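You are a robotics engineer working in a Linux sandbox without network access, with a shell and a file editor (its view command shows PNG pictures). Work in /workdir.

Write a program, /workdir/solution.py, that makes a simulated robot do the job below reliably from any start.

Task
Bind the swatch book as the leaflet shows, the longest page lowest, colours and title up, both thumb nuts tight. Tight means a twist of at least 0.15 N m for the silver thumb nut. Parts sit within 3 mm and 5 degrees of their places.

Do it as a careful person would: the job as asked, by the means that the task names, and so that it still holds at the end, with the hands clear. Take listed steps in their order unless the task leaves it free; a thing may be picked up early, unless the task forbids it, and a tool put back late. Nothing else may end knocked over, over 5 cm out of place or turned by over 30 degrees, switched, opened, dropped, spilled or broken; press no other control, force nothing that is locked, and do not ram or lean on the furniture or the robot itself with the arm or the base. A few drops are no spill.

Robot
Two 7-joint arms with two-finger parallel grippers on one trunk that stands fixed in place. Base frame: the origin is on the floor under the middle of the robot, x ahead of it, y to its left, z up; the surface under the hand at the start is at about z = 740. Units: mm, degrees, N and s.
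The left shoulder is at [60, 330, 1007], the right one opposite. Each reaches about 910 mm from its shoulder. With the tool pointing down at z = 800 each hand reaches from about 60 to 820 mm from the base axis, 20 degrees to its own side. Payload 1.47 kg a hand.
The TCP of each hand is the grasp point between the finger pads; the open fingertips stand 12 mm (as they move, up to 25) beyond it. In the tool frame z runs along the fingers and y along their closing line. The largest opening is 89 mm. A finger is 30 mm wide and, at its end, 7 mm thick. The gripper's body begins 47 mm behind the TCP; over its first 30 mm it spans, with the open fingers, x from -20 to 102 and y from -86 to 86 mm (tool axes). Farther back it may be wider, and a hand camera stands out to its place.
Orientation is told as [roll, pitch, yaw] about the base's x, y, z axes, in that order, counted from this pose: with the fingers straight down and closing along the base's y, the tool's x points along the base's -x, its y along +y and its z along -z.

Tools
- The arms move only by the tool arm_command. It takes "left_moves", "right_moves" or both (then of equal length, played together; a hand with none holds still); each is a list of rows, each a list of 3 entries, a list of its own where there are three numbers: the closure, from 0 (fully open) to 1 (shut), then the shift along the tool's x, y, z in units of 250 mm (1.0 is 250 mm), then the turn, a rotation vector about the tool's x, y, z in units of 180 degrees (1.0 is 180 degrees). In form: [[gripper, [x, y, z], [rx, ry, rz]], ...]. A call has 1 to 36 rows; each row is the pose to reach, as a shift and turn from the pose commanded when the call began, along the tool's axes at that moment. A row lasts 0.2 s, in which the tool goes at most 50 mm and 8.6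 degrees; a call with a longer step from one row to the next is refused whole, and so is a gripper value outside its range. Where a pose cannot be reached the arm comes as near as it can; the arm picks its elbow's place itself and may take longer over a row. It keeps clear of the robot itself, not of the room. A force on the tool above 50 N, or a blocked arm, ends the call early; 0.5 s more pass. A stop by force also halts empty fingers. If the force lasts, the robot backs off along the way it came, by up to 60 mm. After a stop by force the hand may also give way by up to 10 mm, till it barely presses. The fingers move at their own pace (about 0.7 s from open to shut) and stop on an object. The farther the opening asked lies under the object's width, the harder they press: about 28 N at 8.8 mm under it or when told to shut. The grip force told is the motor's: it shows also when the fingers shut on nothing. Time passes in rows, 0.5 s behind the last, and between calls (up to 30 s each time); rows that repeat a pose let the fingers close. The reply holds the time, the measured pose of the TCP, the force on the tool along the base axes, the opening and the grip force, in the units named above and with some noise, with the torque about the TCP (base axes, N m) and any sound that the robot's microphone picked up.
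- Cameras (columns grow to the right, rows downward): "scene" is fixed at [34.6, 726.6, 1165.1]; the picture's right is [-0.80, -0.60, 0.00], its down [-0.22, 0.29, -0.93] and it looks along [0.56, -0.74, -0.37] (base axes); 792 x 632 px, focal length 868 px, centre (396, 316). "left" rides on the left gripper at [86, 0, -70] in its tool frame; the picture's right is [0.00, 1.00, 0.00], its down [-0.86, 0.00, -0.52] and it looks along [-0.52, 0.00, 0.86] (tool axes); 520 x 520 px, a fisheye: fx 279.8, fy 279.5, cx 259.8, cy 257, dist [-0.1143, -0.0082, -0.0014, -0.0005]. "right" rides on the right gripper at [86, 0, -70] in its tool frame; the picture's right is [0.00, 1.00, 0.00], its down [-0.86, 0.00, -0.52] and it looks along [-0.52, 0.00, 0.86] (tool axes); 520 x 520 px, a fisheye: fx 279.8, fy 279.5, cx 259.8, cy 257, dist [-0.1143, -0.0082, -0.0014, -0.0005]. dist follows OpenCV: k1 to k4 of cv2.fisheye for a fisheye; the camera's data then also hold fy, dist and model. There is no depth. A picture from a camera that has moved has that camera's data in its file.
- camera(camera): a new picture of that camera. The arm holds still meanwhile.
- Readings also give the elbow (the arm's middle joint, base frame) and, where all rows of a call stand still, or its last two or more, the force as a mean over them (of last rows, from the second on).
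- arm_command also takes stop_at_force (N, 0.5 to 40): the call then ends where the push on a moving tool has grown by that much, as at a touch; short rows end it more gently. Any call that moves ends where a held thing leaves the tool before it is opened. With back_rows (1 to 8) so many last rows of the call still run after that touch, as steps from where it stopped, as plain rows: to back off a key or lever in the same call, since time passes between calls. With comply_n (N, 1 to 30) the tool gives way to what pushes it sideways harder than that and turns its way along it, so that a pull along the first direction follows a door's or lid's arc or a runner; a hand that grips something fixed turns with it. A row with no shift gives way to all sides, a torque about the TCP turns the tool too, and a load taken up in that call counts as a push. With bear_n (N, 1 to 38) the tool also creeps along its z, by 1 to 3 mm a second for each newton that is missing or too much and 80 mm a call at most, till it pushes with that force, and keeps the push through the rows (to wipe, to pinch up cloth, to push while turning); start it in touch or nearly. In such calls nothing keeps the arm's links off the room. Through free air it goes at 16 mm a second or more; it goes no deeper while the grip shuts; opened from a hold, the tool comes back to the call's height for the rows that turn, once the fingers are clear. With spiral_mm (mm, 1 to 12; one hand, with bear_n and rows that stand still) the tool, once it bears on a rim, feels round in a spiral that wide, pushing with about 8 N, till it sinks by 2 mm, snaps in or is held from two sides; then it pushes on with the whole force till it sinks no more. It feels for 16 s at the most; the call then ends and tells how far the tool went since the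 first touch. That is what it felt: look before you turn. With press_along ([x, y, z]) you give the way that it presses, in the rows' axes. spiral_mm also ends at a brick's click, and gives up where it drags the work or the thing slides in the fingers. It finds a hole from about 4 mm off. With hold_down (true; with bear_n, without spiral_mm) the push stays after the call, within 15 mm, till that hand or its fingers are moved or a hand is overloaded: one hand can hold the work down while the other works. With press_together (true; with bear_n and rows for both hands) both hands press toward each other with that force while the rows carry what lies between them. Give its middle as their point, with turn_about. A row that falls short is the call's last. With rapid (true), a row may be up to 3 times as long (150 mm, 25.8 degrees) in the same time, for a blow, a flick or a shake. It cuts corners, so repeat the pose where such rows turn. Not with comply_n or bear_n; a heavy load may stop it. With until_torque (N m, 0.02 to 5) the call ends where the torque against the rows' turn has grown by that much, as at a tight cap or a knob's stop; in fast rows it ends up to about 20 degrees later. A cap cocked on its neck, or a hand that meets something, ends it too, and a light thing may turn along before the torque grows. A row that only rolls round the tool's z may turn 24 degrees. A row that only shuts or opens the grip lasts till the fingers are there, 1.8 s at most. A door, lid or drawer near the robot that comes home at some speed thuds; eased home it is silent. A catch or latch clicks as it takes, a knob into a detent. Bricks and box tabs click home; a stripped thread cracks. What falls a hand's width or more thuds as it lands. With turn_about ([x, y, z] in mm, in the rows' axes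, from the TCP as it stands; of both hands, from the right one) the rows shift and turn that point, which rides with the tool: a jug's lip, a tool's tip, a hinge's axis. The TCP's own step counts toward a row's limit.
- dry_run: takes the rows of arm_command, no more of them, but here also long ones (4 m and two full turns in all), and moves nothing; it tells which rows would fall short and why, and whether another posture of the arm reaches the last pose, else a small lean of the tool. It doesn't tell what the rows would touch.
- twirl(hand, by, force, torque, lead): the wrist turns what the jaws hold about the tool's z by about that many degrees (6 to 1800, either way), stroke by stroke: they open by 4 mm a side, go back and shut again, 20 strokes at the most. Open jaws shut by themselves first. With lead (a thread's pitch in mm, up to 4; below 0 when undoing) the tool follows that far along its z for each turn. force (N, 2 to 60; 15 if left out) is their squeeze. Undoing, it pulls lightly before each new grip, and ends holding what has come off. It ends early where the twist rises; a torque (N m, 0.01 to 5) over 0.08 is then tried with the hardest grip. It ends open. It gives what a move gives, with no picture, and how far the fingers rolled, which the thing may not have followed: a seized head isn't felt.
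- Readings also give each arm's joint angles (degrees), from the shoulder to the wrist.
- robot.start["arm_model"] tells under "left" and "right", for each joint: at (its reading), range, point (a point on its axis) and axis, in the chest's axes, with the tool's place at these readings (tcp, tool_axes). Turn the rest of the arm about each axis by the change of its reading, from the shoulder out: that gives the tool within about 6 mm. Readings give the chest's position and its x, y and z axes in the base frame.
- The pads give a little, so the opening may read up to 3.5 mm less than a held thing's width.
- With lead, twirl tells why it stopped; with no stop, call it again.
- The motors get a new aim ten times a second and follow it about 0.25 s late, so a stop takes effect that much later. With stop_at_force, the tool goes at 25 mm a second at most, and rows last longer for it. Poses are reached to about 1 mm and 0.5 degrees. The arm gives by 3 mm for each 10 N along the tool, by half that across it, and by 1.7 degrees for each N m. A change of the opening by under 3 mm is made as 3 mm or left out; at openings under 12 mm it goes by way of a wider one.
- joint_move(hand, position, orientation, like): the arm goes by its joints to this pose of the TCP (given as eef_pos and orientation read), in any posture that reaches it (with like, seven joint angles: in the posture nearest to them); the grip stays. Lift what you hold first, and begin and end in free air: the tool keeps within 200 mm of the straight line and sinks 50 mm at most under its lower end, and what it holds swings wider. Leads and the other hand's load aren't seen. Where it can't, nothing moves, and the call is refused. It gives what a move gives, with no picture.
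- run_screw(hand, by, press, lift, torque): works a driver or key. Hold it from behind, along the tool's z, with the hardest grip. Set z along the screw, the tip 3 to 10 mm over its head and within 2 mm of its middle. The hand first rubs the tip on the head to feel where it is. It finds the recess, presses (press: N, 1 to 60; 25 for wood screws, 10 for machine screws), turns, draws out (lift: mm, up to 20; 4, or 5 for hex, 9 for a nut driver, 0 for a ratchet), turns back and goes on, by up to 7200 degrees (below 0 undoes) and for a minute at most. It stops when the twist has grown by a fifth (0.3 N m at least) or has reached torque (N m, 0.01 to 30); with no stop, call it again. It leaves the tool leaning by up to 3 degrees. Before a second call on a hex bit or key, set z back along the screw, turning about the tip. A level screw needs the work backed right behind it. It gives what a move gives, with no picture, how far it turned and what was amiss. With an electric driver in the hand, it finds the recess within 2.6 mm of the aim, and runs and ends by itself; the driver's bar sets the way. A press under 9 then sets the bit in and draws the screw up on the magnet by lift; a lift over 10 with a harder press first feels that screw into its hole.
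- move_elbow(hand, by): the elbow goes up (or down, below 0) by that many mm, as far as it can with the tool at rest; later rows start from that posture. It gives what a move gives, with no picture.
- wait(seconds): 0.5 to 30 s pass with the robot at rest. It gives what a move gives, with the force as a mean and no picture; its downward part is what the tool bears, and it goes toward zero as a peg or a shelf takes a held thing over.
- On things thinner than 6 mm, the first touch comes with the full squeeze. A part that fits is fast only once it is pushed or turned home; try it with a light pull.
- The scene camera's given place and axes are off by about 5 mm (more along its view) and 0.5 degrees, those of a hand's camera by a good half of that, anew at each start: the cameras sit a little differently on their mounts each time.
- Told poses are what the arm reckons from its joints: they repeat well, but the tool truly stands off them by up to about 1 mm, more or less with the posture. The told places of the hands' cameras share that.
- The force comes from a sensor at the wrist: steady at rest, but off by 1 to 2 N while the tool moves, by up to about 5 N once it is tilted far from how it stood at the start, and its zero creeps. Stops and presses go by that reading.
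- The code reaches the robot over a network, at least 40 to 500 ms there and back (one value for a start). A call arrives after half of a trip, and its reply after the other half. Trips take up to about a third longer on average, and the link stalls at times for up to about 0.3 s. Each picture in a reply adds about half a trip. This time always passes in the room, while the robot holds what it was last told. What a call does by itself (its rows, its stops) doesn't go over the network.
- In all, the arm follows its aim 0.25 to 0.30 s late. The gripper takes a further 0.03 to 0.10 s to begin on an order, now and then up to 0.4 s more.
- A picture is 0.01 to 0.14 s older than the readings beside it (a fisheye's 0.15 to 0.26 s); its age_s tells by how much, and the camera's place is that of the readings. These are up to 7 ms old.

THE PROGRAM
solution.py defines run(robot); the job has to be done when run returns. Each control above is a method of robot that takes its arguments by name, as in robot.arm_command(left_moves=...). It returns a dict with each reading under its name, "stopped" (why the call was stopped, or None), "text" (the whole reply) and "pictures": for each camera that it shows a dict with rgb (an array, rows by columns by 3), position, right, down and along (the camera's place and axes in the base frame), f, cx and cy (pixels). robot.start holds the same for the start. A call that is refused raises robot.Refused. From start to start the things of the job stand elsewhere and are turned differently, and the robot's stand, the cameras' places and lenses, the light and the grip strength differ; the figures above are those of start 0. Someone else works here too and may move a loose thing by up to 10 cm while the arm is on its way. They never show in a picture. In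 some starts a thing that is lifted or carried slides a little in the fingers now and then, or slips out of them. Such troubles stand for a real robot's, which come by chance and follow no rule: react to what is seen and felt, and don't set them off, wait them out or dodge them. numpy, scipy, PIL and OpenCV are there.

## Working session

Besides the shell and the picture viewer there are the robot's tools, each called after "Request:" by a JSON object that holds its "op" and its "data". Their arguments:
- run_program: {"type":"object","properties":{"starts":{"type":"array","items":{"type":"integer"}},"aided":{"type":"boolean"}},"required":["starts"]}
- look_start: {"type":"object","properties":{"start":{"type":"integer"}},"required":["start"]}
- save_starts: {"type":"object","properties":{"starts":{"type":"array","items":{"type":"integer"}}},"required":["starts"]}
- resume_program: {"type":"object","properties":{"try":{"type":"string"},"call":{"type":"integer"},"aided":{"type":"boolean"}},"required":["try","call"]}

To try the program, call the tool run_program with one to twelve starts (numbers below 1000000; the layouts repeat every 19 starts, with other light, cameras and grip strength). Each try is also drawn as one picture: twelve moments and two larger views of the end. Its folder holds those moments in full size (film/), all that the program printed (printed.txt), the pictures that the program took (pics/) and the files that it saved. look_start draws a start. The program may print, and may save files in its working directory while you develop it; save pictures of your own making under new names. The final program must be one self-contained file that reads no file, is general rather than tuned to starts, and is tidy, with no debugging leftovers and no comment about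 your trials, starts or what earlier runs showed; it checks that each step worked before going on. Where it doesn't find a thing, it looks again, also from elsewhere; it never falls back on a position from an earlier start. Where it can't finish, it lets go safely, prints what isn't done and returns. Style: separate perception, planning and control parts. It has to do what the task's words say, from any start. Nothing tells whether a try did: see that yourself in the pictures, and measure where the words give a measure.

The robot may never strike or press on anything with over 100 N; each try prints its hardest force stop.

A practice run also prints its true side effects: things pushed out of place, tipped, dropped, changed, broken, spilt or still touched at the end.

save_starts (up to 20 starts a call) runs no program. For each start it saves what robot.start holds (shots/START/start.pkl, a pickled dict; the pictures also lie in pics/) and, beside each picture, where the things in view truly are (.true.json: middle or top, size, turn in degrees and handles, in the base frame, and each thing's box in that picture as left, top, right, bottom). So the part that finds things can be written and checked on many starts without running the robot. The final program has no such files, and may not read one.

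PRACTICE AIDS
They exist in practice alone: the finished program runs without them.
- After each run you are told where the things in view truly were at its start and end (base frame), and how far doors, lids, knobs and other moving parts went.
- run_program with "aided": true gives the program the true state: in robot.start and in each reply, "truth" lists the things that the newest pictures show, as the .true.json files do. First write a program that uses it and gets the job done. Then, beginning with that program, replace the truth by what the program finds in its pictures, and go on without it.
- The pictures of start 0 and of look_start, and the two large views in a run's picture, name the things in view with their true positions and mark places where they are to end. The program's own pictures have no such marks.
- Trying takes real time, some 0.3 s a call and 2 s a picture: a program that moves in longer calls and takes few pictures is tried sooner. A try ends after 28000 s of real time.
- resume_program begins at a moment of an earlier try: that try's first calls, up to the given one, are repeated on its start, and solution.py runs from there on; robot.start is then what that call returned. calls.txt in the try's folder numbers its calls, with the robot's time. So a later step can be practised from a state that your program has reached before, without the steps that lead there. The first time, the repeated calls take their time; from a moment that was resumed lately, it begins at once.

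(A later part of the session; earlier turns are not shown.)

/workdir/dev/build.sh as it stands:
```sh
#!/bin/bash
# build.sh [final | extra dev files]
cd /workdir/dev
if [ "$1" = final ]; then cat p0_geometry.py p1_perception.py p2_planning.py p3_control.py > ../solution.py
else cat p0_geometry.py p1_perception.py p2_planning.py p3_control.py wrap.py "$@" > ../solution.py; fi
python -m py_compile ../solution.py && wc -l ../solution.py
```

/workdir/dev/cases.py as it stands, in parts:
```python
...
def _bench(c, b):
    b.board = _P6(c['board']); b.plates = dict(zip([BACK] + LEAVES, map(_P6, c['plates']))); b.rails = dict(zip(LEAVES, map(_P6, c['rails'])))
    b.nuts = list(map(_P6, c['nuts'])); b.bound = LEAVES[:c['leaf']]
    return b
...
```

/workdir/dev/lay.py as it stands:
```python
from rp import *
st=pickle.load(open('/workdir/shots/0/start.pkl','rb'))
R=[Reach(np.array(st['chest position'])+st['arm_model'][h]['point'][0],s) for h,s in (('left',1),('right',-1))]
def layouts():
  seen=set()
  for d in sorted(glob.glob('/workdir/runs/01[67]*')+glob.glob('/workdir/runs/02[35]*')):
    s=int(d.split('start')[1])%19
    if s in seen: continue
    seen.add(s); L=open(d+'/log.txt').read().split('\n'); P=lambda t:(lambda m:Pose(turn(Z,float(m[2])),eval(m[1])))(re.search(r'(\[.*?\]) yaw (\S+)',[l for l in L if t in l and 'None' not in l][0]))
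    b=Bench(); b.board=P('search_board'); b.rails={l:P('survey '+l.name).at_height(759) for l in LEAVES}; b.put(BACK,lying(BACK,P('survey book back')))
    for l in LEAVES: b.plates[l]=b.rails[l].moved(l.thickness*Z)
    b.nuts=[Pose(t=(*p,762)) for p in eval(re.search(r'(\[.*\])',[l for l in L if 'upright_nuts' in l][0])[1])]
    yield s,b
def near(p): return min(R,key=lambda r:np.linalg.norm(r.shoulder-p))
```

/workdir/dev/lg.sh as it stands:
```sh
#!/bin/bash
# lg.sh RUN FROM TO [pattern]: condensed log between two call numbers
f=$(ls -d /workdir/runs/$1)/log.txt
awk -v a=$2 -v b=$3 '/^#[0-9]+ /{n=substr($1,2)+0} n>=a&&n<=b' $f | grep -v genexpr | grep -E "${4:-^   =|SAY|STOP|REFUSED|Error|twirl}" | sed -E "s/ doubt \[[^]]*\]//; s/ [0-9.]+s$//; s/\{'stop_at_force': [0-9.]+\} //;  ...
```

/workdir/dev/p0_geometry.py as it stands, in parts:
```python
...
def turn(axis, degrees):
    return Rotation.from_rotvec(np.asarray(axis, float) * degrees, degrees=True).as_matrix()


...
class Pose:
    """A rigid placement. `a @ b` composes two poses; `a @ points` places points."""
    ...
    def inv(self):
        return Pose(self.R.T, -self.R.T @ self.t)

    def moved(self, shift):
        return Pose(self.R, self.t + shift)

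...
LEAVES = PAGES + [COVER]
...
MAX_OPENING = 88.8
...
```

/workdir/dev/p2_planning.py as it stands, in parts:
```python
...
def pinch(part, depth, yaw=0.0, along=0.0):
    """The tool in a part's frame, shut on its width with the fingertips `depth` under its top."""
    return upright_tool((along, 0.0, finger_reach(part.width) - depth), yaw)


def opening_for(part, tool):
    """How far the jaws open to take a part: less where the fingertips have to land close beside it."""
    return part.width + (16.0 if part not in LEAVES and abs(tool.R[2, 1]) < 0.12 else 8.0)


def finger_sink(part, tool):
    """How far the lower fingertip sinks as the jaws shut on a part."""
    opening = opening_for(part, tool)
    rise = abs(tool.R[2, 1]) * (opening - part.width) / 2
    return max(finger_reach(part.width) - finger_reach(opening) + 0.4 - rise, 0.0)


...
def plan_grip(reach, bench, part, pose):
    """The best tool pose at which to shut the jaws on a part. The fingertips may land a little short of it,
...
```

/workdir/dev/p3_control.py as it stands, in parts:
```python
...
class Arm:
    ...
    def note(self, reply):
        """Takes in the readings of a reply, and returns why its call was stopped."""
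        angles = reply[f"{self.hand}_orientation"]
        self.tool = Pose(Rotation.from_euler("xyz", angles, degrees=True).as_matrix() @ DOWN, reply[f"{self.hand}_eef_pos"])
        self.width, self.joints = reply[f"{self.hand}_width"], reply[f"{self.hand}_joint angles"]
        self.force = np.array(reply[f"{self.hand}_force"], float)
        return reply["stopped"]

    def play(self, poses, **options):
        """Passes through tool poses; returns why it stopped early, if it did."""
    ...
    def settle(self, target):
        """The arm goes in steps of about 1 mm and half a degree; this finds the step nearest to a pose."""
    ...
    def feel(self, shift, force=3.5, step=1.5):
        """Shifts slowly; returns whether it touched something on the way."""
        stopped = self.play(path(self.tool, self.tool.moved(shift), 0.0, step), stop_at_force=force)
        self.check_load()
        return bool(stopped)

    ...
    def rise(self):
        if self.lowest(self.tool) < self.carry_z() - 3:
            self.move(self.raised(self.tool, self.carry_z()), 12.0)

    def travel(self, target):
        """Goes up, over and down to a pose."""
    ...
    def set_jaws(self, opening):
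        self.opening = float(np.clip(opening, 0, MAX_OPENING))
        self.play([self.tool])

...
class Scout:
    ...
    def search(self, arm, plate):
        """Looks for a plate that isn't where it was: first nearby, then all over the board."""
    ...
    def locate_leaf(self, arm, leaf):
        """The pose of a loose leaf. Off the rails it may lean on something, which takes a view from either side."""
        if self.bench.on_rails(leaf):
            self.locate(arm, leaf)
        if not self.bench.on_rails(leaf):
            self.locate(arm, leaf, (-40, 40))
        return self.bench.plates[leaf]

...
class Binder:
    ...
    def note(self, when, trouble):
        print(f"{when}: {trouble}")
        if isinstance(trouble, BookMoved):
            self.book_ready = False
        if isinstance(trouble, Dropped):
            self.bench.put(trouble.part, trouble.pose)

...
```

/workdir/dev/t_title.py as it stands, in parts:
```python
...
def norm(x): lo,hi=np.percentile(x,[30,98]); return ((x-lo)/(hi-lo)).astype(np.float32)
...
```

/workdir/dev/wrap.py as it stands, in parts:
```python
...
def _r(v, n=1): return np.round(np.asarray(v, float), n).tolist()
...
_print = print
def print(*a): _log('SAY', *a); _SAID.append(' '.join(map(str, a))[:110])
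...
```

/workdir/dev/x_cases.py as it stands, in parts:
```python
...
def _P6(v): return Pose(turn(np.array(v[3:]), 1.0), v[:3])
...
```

```bash
cd /workdir/dev && sed -n 400,590p p1_perception.py
```

```text
    values = merged_values(views, "light" if plate is COVER else plate.look, points)
    scores = np.stack([plate_scores(values, plate, yaw, step) for yaw in yaws])
    return [Pose(area.R @ turn(Z, yaws[scores[:, row, column].argmax()]), points[row, column])
            for row, column in peaks(scores.max(0), 8, count)]


def has_colour(views, plate, pose):
    """Whether a page's face shows its own hue, or the face of another plate none of the pages' hues."""
    points = grid(pose, plate.length - 10, plate.width - 10, 3.0)
    hues = np.hstack([[view.values(look, points)[view.sees(points)] for look in HUES] for view in views])
    if not hues.size:
        return False
    if plate in PAGES:
        return np.mean((hues.argmax(0) == list(HUES).index(plate.look)) & (hues.max(0) > 20)) > 0.7
    return np.mean(hues.max(0) > 85) < 0.1


def post_contrast(views, pose):
    """How much the back's posts stand out from what lies beside them, if it has this pose."""
    contrasts = []
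    for view, foot in product(views, BACK.holes()):
        line = pose @ (foot + np.linspace(0.15, 0.9, 8)[:, None] * POST_HEIGHT * Z)
        aside = 2 * POST_RADIUS * unit(np.cross(view.pose.t - line[0], Z))
        left, middle, right = sample(view.rgb, view.project(np.stack([line - aside, line, line + aside])))
        if view.sees(line).all():
            contrasts.append(np.minimum(*(np.linalg.norm(middle - side, axis=-1) for side in (left, right))).mean())
    return float(np.mean(contrasts)) if contrasts else 0.0


def best_plate_fit(views, plate, guesses, sigma=FREE):
    """The best fit near any of the guesses, either way round; None if the plate isn't there."""
    def merit(fit):
        marks = post_contrast(views, fit.pose) / 200 if plate is BACK else fit.marks / (1 if plate is COVER else 3)
        return fit.outline + marks

    fits = [fit_plate(views, plate, guess @ Pose(turn(Z, half_turn)), sigma, 8) for guess, half_turn in product(guesses, (0, 180))]
    fits = [fit for fit in fits if fit.count > 40 and (fit.marks if plate is COVER else fit.outline) > 0.68
            and has_colour(views, plate, fit.pose)]
    return max(fits, key=merit, default=None)


def leanings(pose):
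    """Guesses at how a leaf may lie at a place, if it leans on something."""
    return [pose.levelled().at_height(BOARD_Z + height) @ Pose(turn(X, roll))
            for height, roll in product((8, 22), range(-48, 49, 12))]


def nut_pattern(radius):
    """A nut's face at 1 mm to a cell: light, with a dark bore, on a darker ground."""
    distance = np.linalg.norm(grid(Pose(), 2 * radius, 2 * radius, 1.0), axis=-1)
    return (np.clip(distance - BORE_RADIUS + 0.5, 0, 1) - 0.5 * np.clip(distance - NUT.width / 2 + 0.5, 0, 1)).astype(np.float32)


def clear_sight(view, points, margin, blockers=()):
    """Which points of a 1 mm grid are seen with so many mm to spare."""
    seen = cv2.resize(view.sees(points[::4, ::4], blockers).astype(np.uint8), points.shape[1::-1])
    return cv2.erode(seen, cv2.getStructuringElement(cv2.MORPH_ELLIPSE, (2 * margin + 1,) * 2))


def upright_nuts(views, area, size, count):
    """Points of the area's plane that look just like the face of an upright nut."""
    points = grid(area, *size, 1.0)
    scores = np.zeros(points.shape[:2], np.float32)
    for view in views:
        whole, bore = (pattern_scores(view, nut_pattern(radius), 1.0, area, np.array(size) / 2) for radius in (16, 8))
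        scores = np.maximum(scores, (whole + 0.5 * bore) * clear_sight(view, points, 13))
    return [points[cell] for cell in peaks(scores, 20, count) if scores[cell] > 1.15]


def small_things(views, area, size, known, count):
    """Points of the area's plane, away from the known boxes, with edges that run all ways; the plainest first."""
    points = grid(area, *size, 1.0)
    total, sightings = np.zeros((2, *points.shape[:2]), np.float32)
    for view in views:
        seen = clear_sight(view, points, 20, known)
        total += seen * np.abs(cv2.cornerMinEigenVal(np.log(view.values("light", points).clip(0) + 30), 19)) ** 0.5
        sightings += seen
    scores = cv2.GaussianBlur(total / (sightings + 0.5), None, 5)
    return [points[cell] for cell in peaks(scores, 25, count) if scores[cell] > 0.025]


def doubled(directions):
    """Picture directions at twice their angle, so that the two ways along an edge count alike."""
    x, y = np.moveaxis(directions, -1, 0)
    return np.stack([x * x - y * y, 2 * x * y], -1).astype(np.float32)


class NutScorer:
    """Tells how well the edges in a view fit a nut with its middle at each of many points."""
    SPAN = 32  # pixels from a nut's middle within which all of it shows

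    def __init__(self, view, middles):
        down, right = np.gradient(cv2.GaussianBlur(view.map(NUT.look), None, 0.7))
        edges = doubled(np.dstack([down, -right])) / (down ** 2 + right ** 2 + 36)[..., None]
        pixels = view.project(middles)
        corner = np.floor(pixels.min((0, 1))) - self.SPAN
        size = tuple(int(side) for side in pixels.max((0, 1)) - corner + self.SPAN + 2)
        self.edges = cv2.warpAffine(cv2.GaussianBlur(edges, None, 0.6), np.c_[np.eye(2), -corner], size)
        self.view, self.cells = view, np.float32(pixels - corner - self.SPAN)

    def scores(self, pose):
        at, along = nut_contour(pose.inv() @ self.view.pose.t).in_picture(self.view, pose)
        offsets = (at - self.view.project(NUT.middle(pose))).round().clip(-self.SPAN, self.SPAN)
        column, row = np.int32(offsets + self.SPAN).T
        pattern = np.zeros((2 * self.SPAN + 1, 2 * self.SPAN + 1, 2), np.float32)
        np.add.at(pattern, (row, column), doubled(along) / len(at) ** 0.75)
        return cv2.remap(cv2.matchTemplate(self.edges, pattern, cv2.TM_CCORR), self.cells, None, cv2.INTER_LINEAR)


def tint(views, points):
    """How far from grey the views are, on average, at each point of a grid."""
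    colours = np.array([sample(view.rgb, view.project(points)) for view in views])
    return np.mean(np.ptp(colours, axis=-1) / (np.abs(colours.mean(-1)) + 10), axis=0)


def nut_likeness(views, fit):
    """A nut mirrors the board, so that half of its outline may be missing; but it is always grey."""
    return fit.outline - tint(views, grid(Pose(t=NUT.middle(fit.pose)), 8, 8, 2.0)).mean()


def nut_fit_near(views, near, others):
    """What is most like a nut, however it lies, within 30 mm of a point and away from the other nuts."""
    middles = np.vstack([grid(Pose(t=near).at_height(z), 60, 60, 1.0) for z in np.arange(TABLE_Z + 4, BOARD_Z + 40, 1.5)])
    vacant = np.all([np.linalg.norm((middles - other)[..., :2], axis=-1) > 14 for other in others], axis=0)
    weights = vacant * np.clip(1.2 - tint(views, middles), 0.5, 1)
    scorers, guesses = [NutScorer(view, middles) for view in views], []
    for tilt in range(0, 181, 12):
        for way in np.linspace(0, 360, int(24 * np.sin(np.radians(tilt))) + 1, endpoint=False):
            pose = Pose(turn(Z, way) @ turn(Y, tilt), near) @ Pose(t=NUT.thickness / 2 * Z)
            scores = weights * sum(scorer.scores(pose) for scorer in scorers)
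            guesses.append((scores.max(), pose.moved(middles.reshape(-1, 3)[scores.argmax()] - near)))
    guesses.sort(key=lambda guess: -guess[0])
    fits = [fit_nut(views, guess, (5, 5, 5, 20, 20, 20), 1.2) for _, guess in guesses[:6]]
    return max(fits, key=lambda fit: (nut_likeness(views, fit) + fit.marks / 2) * fit.count ** 0.25)


def best_nut_fit(views, near, others):
    """The nut near a point that is none of the others, or None."""
    fit = nut_fit_near(views, near, others)
    if np.linalg.norm((NUT.middle(fit.pose) - near)[:2]) > 18:
        fit = nut_fit_near(views, NUT.middle(fit.pose), others)
    return fit if nut_likeness(views, fit) > 0.33 and fit.count > 80 else None


def settled_nut(views, pose):
    """A nut's pose, made level and set on the board where it nearly is so."""
    if abs(pose.R[2, 2]) < np.cos(np.radians(6)):
        return pose
    level = pose.turned(shortest_turn(pose.R[:, 2], np.sign(pose.R[2, 2]) * Z), pose.t)
    pose = fit_nut(views, level, (3, 3, 3, 0.1, 0.1, 0.1)).pose
    above = NUT.middle(pose)[2] - NUT.thickness / 2 - BOARD_Z
    return pose.moved(-above * Z) if -2.5 < above < 5 else pose


def fit_held_nut(view, guess):
    """The nut between the fingers, or None. One view doesn't tell how deep it sits, so that stays as guessed."""
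    face = Pose(view.tool.R @ DOWN, guess.t)
    _, shift = best_shift(pattern_scores(view, nut_pattern(8), 1.0, face, (12, 3)), 1.0)
    square, tilted = (fit_nut([view], face @ Pose(t=shift), (3, 3, 0.05, 0.1, tilt, 0.1), 3) for tilt in (0.1, 8))
    fit = tilted if angle_between(tilted.pose.R[:, 2], face.R[:, 2]) > 4.5 else square
    return fit if fit.marks >= 0.7 else None


def fit_held_plate(view, plate, guess):
    """The plate between the fingers, which may have slid down and pitched in them; None if it isn't made out."""
    def found(fit):
        return (fit.marks if plate is COVER else fit.outline) >= 0.7

    fits = [fit_plate([view], plate, guess, FREE, 8)]
    if not found(fits[0]):
        fits = [fit_plate([view], plate, guess.nudged([0, 0, -5, 0, pitch, 0]), FREE, 8) for pitch in (-30, -20, -10, 10, 20, 30)]
    return max(filter(found, fits), key=lambda fit: fit.outline + fit.marks, default=None)


def search_plate(views, plate, area, size, leaning=False):
    """The plate anywhere in a rectangle of that size round the area's origin, or None."""
    fits = []
    for z in (BOARD_Z + plate.thickness,) + (() if plate is BACK else (BOARD_Z + RAIL_HEIGHT + plate.thickness,)):
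        for guess in plate_candidates(views, plate, area.at_height(z), size):
            view = min(views, key=lambda v: np.linalg.norm(v.pose.t - guess.t) + 1e3 * (not v.sees(guess.t)))
            fits.append(best_plate_fit([view], plate, leanings(guess) if leaning else [guess], (20, 20, 4, 4, 2, 10)))
    return max(filter(None, fits), key=lambda fit: fit.outline + fit.marks, default=None)


def search_board(views, area):
    guess = plate_candidates(views, BOARD, area, (1300, 760), 1)[0]
    shares = [fit_plate([view], BOARD, guess, (30, 30, 4, 0.5, 0.5, 5), 12).outline for view in views]
    return guess if np.mean(shares) > 0.75 else None
```

```bash
cd /workdir/dev && grep -m12 "= search" ../runs/033_start11/log.txt | cut -c1-140; W=140 ./lg.sh 033_start2 142 160 'feel<take|set_jaws<take|best_pl'
```

```text
   = search_board<survey None 0.5s
   = search_board<survey None 0.5s
   = search_board<survey None 0.5s
   = search_board<survey None 0.5s
   = search_board<survey None 0.5s
   = search_board<survey None 0.6s
   = search_board<survey None 0.5s
   = search_board<survey None 0.5s
   = search_board<survey None 0.5s
   = search_board<survey None 0.5s
   = search_board<survey None 0.5s
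   = search_board<survey None 0.5s
   = best_plate_fit<locate blue page [683.5 202.6 757.9] yaw -77.9 tilt 12.9 out 1.00 marks 0.95 n 366
#143 t213 l 1 set_jaws<take<take2<pick<fetch_leaf pos [721.1 211.6 811.3] rpy [-0.3 -0.1 104.5] w 66.8 F [0.2 -0.2 0.3] J [13 50 -5 69 4 60 
#149 t222 l 17 feel<take<take2<pick<fetch_leaf pos [684.9 193.8 769.4] rpy [-2.6 -0.3 102.2] w 66.8 F [0.0 -0.3 1.2] J [16 45 -5 85 3 47 -66
#151 t224 l 1 set_jaws<take<take2<pick<fetch_leaf pos [686.7 193.9 775.1] rpy [-2.6 -0.2 102.2] w 52.4 F [-1.2 -0.1 7.4] J [16 44 -5 85 3 47
#152 t225 l 1 set_jaws<take<take2<pick<fetch_leaf pos [688.2 194.2 778.1] rpy [-2.7 -0.2 102.1] w 67.1 F [0.3 -0.3 1.0] J [16 44 -5 84 3 48 
```

```bash
cd /workdir/dev && W=330 ./lg.sh 033_start2 148 153 '.' | sed 's/<take2<pick<fetch_leaf//'; grep -h -B2 -A1 "set_jaws<take" ../runs/033_start*/log.txt | python -c "
import sys,re
L=[l for l in sys.stdin]
for i,l in enumerate(L[:-3]):
    if 'feel<take' in l and 'STOP' in l and 'set_jaws<take' in L[i+2]:
        g=lambda l:(eval(re.search(r'pos (\[.*?\])',l)[1])[2],float(re.search(r' w (\S+)',l)[1]),eval(re.search(r' F (\[.*?\])',l)[1])[2],float(re.search(r' t([\d.]+)',l)[1]))
        a,b,c=g(l),g(L[i+1]),g(L[i+2]); bad='set_jaws<take' in L[i+3]
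        print('X' if bad else 'ok',f'{b[0]-a[0]:.1f}/{c[0]-a[0]:.1f} dw{a[1]-c[1]:.0f} F{c[2]:.0f}',end=' | ')
"
```

```text
#148 t218 l 1 settle<take pos [683.5 193.4 789.4] rpy [-2.7 -0.3 102.2] w 66.8 F [0.2 -0.7 0.3] J [17 42 -5 86 2 48 -66]
#149 t222 l 17 feel<take pos [684.9 193.8 769.4] rpy [-2.6 -0.3 102.2] w 66.8 F [0.0 -0.3 1.2] J [16 45 -5 85 3 47 -66] STOP stopped in row 16
#150 t222 l 1 take pos [684.9 193.8 769.4] rpy [-2.7 -0.3 102.2] w 66.8 F [-0.2 -0.4 0.5] J [16 44 -5 86 3 47 -66]
#151 t224 l 1 set_jaws<take pos [686.7 193.9 775.1] rpy [-2.6 -0.2 102.2] w 52.4 F [-1.2 -0.1 7.4] J [16 44 -5 85 3 47 -66]
#152 t225 l 1 set_jaws<take pos [688.2 194.2 778.1] rpy [-2.7 -0.2 102.1] w 67.1 F [0.3 -0.3 1.0] J [16 44 -5 84 3 48 -66]
SAY To thread the blue page: the fingers didn't shut on the blue page
#153 t227 l 3 move<rise<park<withdraw<recover pos [683.9 193.6 804.5] rpy [-2.7 -0.2 102.2] w 67.1 F [0.5 -0.6 0.0] J [16 41 -5 85 2 50 -66]
ok 0.1/1.8 dw8 F3 | ok 0.1/1.9 dw8 F3 | X 0.0/5.2 dw17 F1 | X 0.1/4.5 dw17 F7 | X -0.1/4.2 dw18 F8 | X 0.1/4.8 dw18 F7 | X 0.0/4.5 dw18 F7 | X 0.0/4.4 dw18 F7 | X 0.0/4.6 dw17 F7 | X 0.0/4.8 dw16 F0 | X 0.4/3.1 dw18 F5 | X 0.1/3.4 dw18 F5 | X 0.1/3.7 dw18 F5 | X 0.1/3.4 dw18 F6 | X 0.0/3.5 dw18 F6 | X 0.1/3.8 dw18 F5 | ok 0.1/2.2 dw8 F2 | ok 0.0/1.9 dw8 F2 | ok 0.0/2.1 dw8 F4 | ok 0.0/1.6 dw8 F3 | X 0.0/5.7 dw14 F7 | X 0.1/4.7 dw17 F6 | X 0.0/7.6 dw19 F10 | X 0.0/5.6 dw18 F9 | ok 0.1/2.2 dw8 F4 | ok 4.7/4.9 dw17 F1 | ok 0.4/0.5 dw8 F0 | ok 0.0/0.7 dw8 F2 | ok 0.0/-0.1 dw8 F-0 | ok 0.0/2.2 dw8 F3 | X 0.0/3.4 dw17 F5 | ok 0.3/2.0 dw8 F3 | ok -0.1/1.6 dw9 F3 | ok 0.1/1.9 dw8 F3 | ok 0.0/1.6 dw9 F3 | X 0.0/5.2 dw16 F6 | X 0.0/3.1 dw18 F6 | X 0.0/3.3 dw17 F6 | X 0.1/0.2 dw18 F-0 | X 0.1/2.5 dw18 F4 | X 0.0/1.9 dw19 F2 | X 0.0/0.1 dw19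 F-0 | ok 0.1/1.6 dw8 F3 | ok 0.0/2.0 dw9 F3 | X 0.0/6.5 dw23 F13 | X 0.2/3.1 dw17 F2 | X 0.0/3.5 dw18 F5 | X 0.1/3.5 dw17 F5 | X -0.1/0.7 dw18 F1 | X 0.1/1.4 dw18 F2 | X 0.2/0.5 dw18 F2 | 
```

```bash
cd /workdir/dev && sed -i "s/^CASES=.*/CASES=[('033_start2',142),('033_start0',252),('033_start0',308),('033_start15',193),('033_start15',258),('033_start20',490),('033_start5',597),('033_start5',678),('033_start7',232),('033_start7',336),('027_start15',166),('027_start17',501),('027_start7',177),('027_start5',150)]/" cases.py && python cases.py && cat > x_step.py <<'E'

def _test(robot):
    b = Binder(robot); bench = b.bench
    c = min(_CASES, key=lambda c: np.linalg.norm(np.array(c['at']) - robot.start[c['hand'] + '_eef_pos']))
    _bench(c, bench); leaf = LEAVES[c['leaf']]; pose = bench.plates[leaf]
    arm = b.arms[c['hand'] == 'right']
    grip = plan_grip(arm.reach, bench, leaf, pose)
    opening = opening_for(leaf, grip); approach = grip @ Pose(t=-22 * Z)
    def show(tag):
        rep = robot.camera(camera=arm.hand)
        _print(tag, _r(arm.tool.t), arm.width, _r(arm.force), rep[arm.hand + '_gripper_force'], [(t['centre'], t['tilt'], t['foot_top_z']) for t in rep['truth'] if t['name'].startswith(leaf.look)])
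    arm.set_jaws(opening); arm.travel(approach); arm.settle(approach); show('above')
    arm.feel(26 * grip.R[:, 2]); show('down')
    for w in (4.5, 1.2, -2, -5.5, -10):
        arm.opening = leaf.width + w
        rep = robot.arm_command(**{arm.hand + '_moves': [[1 - arm.opening / MAX_OPENING, [0, 0, 0], [0, 0, 0]]]}); arm.note(rep); show(w)
    _print(rep['text'][:150], '...', rep['text'][-200:])
    arm.set_jaws(opening); show('open')
E
./build.sh x_cases.py x_step.py
```

```text
1943 ../solution.py
```

Request:
{"op": "resume_program", "data": {"try": "033_start2", "call": 142, "aided": true}}

```text
start 2: the program ran to its end; ended at 218 s after 7 calls; force stops 0; side effects: none; picture: runs/034_start2/film.png
truly, at the start (base frame, mm): blue swatch page middle [707.0, 297.0, 760.0], turned -75.0 degrees; teal swatch page middle [644.0, -127.0, 760.0], turned -80.0 degrees; orange swatch page middle [732.0, -108.0, 760.0], turned -76.0 degrees; pink swatch page middle [619.0, 277.0, 760.0], turned -79.0 degrees; black book cover middle [810.0, -90.0, 761.0], turned -78.0 degrees; silver thumb nut middle [494.0, 328.0, 755.0], turned 67.0 degrees; silver thumb nut middle [556.0, 19.0, 755.0], turned -175.0 degrees
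truly, at the end (base frame, mm): blue swatch page middle [683.0, 202.0, 757.0], turned -78.0 degrees; teal swatch page middle [644.0, -127.0, 760.0], turned -80.0 degrees; orange swatch page middle [732.0, -108.0, 760.0], turned -76.0 degrees; pink swatch page middle [619.0, 278.0, 760.0], turned -80.0 degrees; black book cover middle [810.0, -90.0, 761.0], turned -78.0 degrees; silver thumb nut middle [494.0, 328.0, 755.0], turned 67.0 degrees; silver thumb nut middle [556.0, 19.0, 755.0], turned -175.0 degrees; grey project board middle [683.0, 87.0, 749.0], turned -77.0 degrees; swatch book back middle [635.0, 71.0, 763.0], turned -77.0 degrees; swatch book leaflet middle [944.0, 220.0, 873.0], turned -79.0 degrees
"solution.py", line 1915, in run
    try: (globals().get('_test') or _run)(proxy)
         ~~~~~~~~~~~~~~~~~~~~~~~~~~~~~~~~^^^^^^^
  File "solution.py", line 1937, in _test
    arm.set_jaws(opening); arm.travel(approach); arm.settle(approach); show('above')
                                                                       ~~~~^^^^^^^^^
  File "solution.py", line 1936, in show
    _print(tag, _r(arm.tool.t), arm.width, _r(arm.force), rep[arm.hand + '_gripper_force'], [(t['centre'], t['tilt'], t['foot_top_z']) for t in rep['truth'] if t['name'].startswith(leaf.look)])
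                                                          ~~~^^^^^^^^^^^^^^^^^^^^^^^^^^^^^
KeyError: 'left_gripper_force'

 [7 calls, 217.6 s, real 229]
```

```bash
cd /workdir/dev && sed -i "s/rep\[arm.hand + '_gripper_force'\], //" x_step.py && ./build.sh x_cases.py x_step.py
```

```text
1943 ../solution.py
```

Request:
{"op": "resume_program", "data": {"try": "033_start2", "call": 142, "aided": true}}

```text
start 2: the program ran to its end; ended at 228 s after 19 calls; force stops 0; side effects: none; picture: runs/035_start2/film.png
truly, at the start (base frame, mm): blue swatch page middle [707.0, 297.0, 760.0], turned -75.0 degrees; teal swatch page middle [644.0, -127.0, 760.0], turned -80.0 degrees; orange swatch page middle [732.0, -108.0, 760.0], turned -76.0 degrees; pink swatch page middle [619.0, 277.0, 760.0], turned -79.0 degrees; black book cover middle [810.0, -90.0, 761.0], turned -78.0 degrees; silver thumb nut middle [494.0, 328.0, 755.0], turned 67.0 degrees; silver thumb nut middle [556.0, 19.0, 755.0], turned -175.0 degrees
truly, at the end (base frame, mm): blue swatch page middle [682.0, 202.0, 756.0], turned -78.0 degrees; teal swatch page middle [644.0, -127.0, 760.0], turned -80.0 degrees; orange swatch page middle [732.0, -108.0, 760.0], turned -76.0 degrees; pink swatch page middle [619.0, 278.0, 760.0], turned -80.0 degrees; black book cover middle [810.0, -90.0, 761.0], turned -78.0 degrees; silver thumb nut middle [494.0, 328.0, 755.0], turned 67.0 degrees; silver thumb nut middle [556.0, 19.0, 755.0], turned -175.0 degrees; grey project board middle [683.0, 87.0, 749.0], turned -77.0 degrees; swatch book back middle [635.0, 71.0, 763.0], turned -77.0 degrees; swatch book leaflet middle [944.0, 220.0, 873.0], turned -79.0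 degrees
above [684.0, 193.5, 789.4] 66.8 [-0.2, -0.5, 0.3] [([683.0, 202.0, 757.0], 14, [748.0, 765.0])]
down [685.4, 194.0, 769.4] 66.8 [0.5, -0.1, 0.9] [([683.0, 202.0, 757.0], 14, [748.0, 765.0])]
4.5 [685.1, 193.7, 769.9] 64.4 [-0.6, -0.1, 1.5] [([683.0, 202.0, 757.0], 14, [748.0, 765.0])]
1.2 [684.8, 193.2, 770.7] 60.8 [-2.0, -0.3, 4.1] [([683.0, 202.0, 757.0], 14, [748.0, 765.0])]
-2 [686.3, 193.7, 773.5] 57.2 [0.8, -0.5, 2.7] [([682.0, 202.0, 756.0], 14, [748.0, 765.0])]
-5.5 [686.6, 193.5, 774.8] 53.6 [-0.3, -0.1, 4.6] [([682.0, 202.0, 756.0], 14, [748.0, 765.0])]
-10 [687.7, 193.9, 776.9] 47.2 [0.5, 0.5, 5.9] [([681.0, 202.0, 757.0], 15, [748.0, 766.0])]
time: 225.5
left_eef_pos: [687.7, 193.9, 776.9]
left_orientation: [-2.5, 0.0, 102.2]
left_force: [0.5, 0.5, 5.9]
left_mean force: [0.38, 0.35, 5.84]
l ... bow: [103.8, -348.9, 1301.0]
left joints allow a turn about the tool's z of: [130.0, -270.0]
chest position: [-0.0, -0.1, 1006.8]
chest axes: [[1.0, 0.0, 0.0001], [0.0, 1.0, 0.0], [-0.0001, 0.0, 1.0]]
open [688.5, 193.9, 778.1] 67.1 [0.1, -0.4, 0.3] [([682.0, 202.0, 756.0], 13, [748.0, 765.0])]
 [19 calls, 227.7 s, real 40]
```

```bash
cd /workdir/dev && cat > x_step.py <<'E'

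def _test(robot):
    b = Binder(robot); bench = b.bench
    c = min(_CASES, key=lambda c: np.linalg.norm(np.array(c['at']) - robot.start[c['hand'] + '_eef_pos']))
    _bench(c, bench); leaf = LEAVES[c['leaf']]; pose = bench.plates[leaf]
    for arm, corr, gains in zip(b.arms, c['corr'], c['gains']):
        arm.correction, arm.gains = _P6(corr), np.array(gains, np.float32); b.scout.book_heights[arm] = 754.0
    arm = b.arms[c['hand'] == 'right']
    g0 = plan_grip(arm.reach, bench, leaf, pose); along = (pose.inv() @ g0).t[0]; yaw = 0 if (pose.inv() @ g0).R[1, 1] > 0 else 180
    for lean, mode in ((2.6, 'back'), (2.6, 'two'), (0, 'two'), (0, 'back'), (0, 'stay'), (6, 'two'), (13, 'two')):
        pose = b.scout.locate_leaf(arm, leaf)
        r = np.degrees(np.arcsin(pose.R[2, 1]))
        grip = pose @ Pose(turn(X, np.sign(r) * lean - r)) @ pinch(leaf, 6.0, yaw, along)
        opening = opening_for(leaf, grip); approach = grip @ Pose(t=-15 * Z); z = grip.R[:, 2]
        arm.set_jaws(opening); arm.travel(approach); arm.settle(approach)
        arm.feel(30 * z); out = [arm.tool.t[2]]
        if mode == 'back': arm.play([arm.tool.moved(-finger_sink(leaf, grip) * z)])
        if mode == 'two':
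            arm.play([arm.tool.moved(-2.5 * z)]); arm.set_jaws(leaf.width + 2); arm.feel(5 * z, 2.0, 0.7)
        out += [arm.tool.t[2], arm.width]
        arm.set_jaws(leaf.width - 10)
        _print(lean, mode, round(r), out, arm.tool.t[2], arm.width, arm.force.tolist())
        arm.set_jaws(opening); arm.rise()
E
./build.sh x_cases.py x_step.py
```

```text
1948 ../solution.py
```

Request:
{"op": "resume_program", "data": {"try": "033_start2", "call": 142, "aided": true}}

```text
start 2: the program ran to its end; ended at 356 s after 113 calls; force stops 0; side effects: none; picture: runs/036_start2/film.png
truly, at the start (base frame, mm): blue swatch page middle [707.0, 297.0, 760.0], turned -75.0 degrees; teal swatch page middle [644.0, -127.0, 760.0], turned -80.0 degrees; orange swatch page middle [732.0, -108.0, 760.0], turned -76.0 degrees; pink swatch page middle [619.0, 277.0, 760.0], turned -79.0 degrees; black book cover middle [810.0, -90.0, 761.0], turned -78.0 degrees; silver thumb nut middle [494.0, 328.0, 755.0], turned 67.0 degrees; silver thumb nut middle [556.0, 19.0, 755.0], turned -175.0 degrees
truly, at the end (base frame, mm): blue swatch page middle [681.0, 200.0, 756.0], turned -79.0 degrees; teal swatch page middle [644.0, -127.0, 760.0], turned -80.0 degrees; orange swatch page middle [732.0, -108.0, 760.0], turned -76.0 degrees; pink swatch page middle [619.0, 278.0, 760.0], turned -80.0 degrees; silver thumb nut middle [494.0, 328.0, 755.0], turned 67.0 degrees; silver thumb nut middle [556.0, 19.0, 755.0], turned -175.0 degrees; grey project board middle [683.0, 87.0, 749.0], turned -77.0 degrees; swatch book back middle [635.0, 71.0, 763.0], turned -77.0 degrees; swatch book leaflet middle [944.0, 220.0, 873.0], turned -79.0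 degrees
2.6 back 13 [np.float64(769.4), np.float64(771.5), 66.8] 776.1 49.7 [0.2, 0.0, 6.4]
2.6 two 12 [np.float64(769.2), np.float64(770.3), 61.2] 771.3 58.3 [-0.8, -0.4, 3.1]
0 two 13 [np.float64(767.5), np.float64(769.1), 60.8] 769.7 57.6 [-0.5, 0.4, 3.1]
0 back 13 [np.float64(767.3), np.float64(769.3), 67.7] 770.1 57.6 [0.0, -0.2, 1.9]
0 stay 13 [np.float64(767.7), np.float64(767.7), 66.8] 769.8 57.6 [-0.5, -0.8, 4.4]
6 two 13 [np.float64(771.3), np.float64(772.5), 61.6] 777.7 49.7 [0.3, 0.1, 6.6]
13 two 13 [np.float64(775.6), np.float64(776.4), 60.8] 780.4 48.8 [-1.8, 0.4, 5.8]
 [113 calls, 356.3 s, real 206]
```

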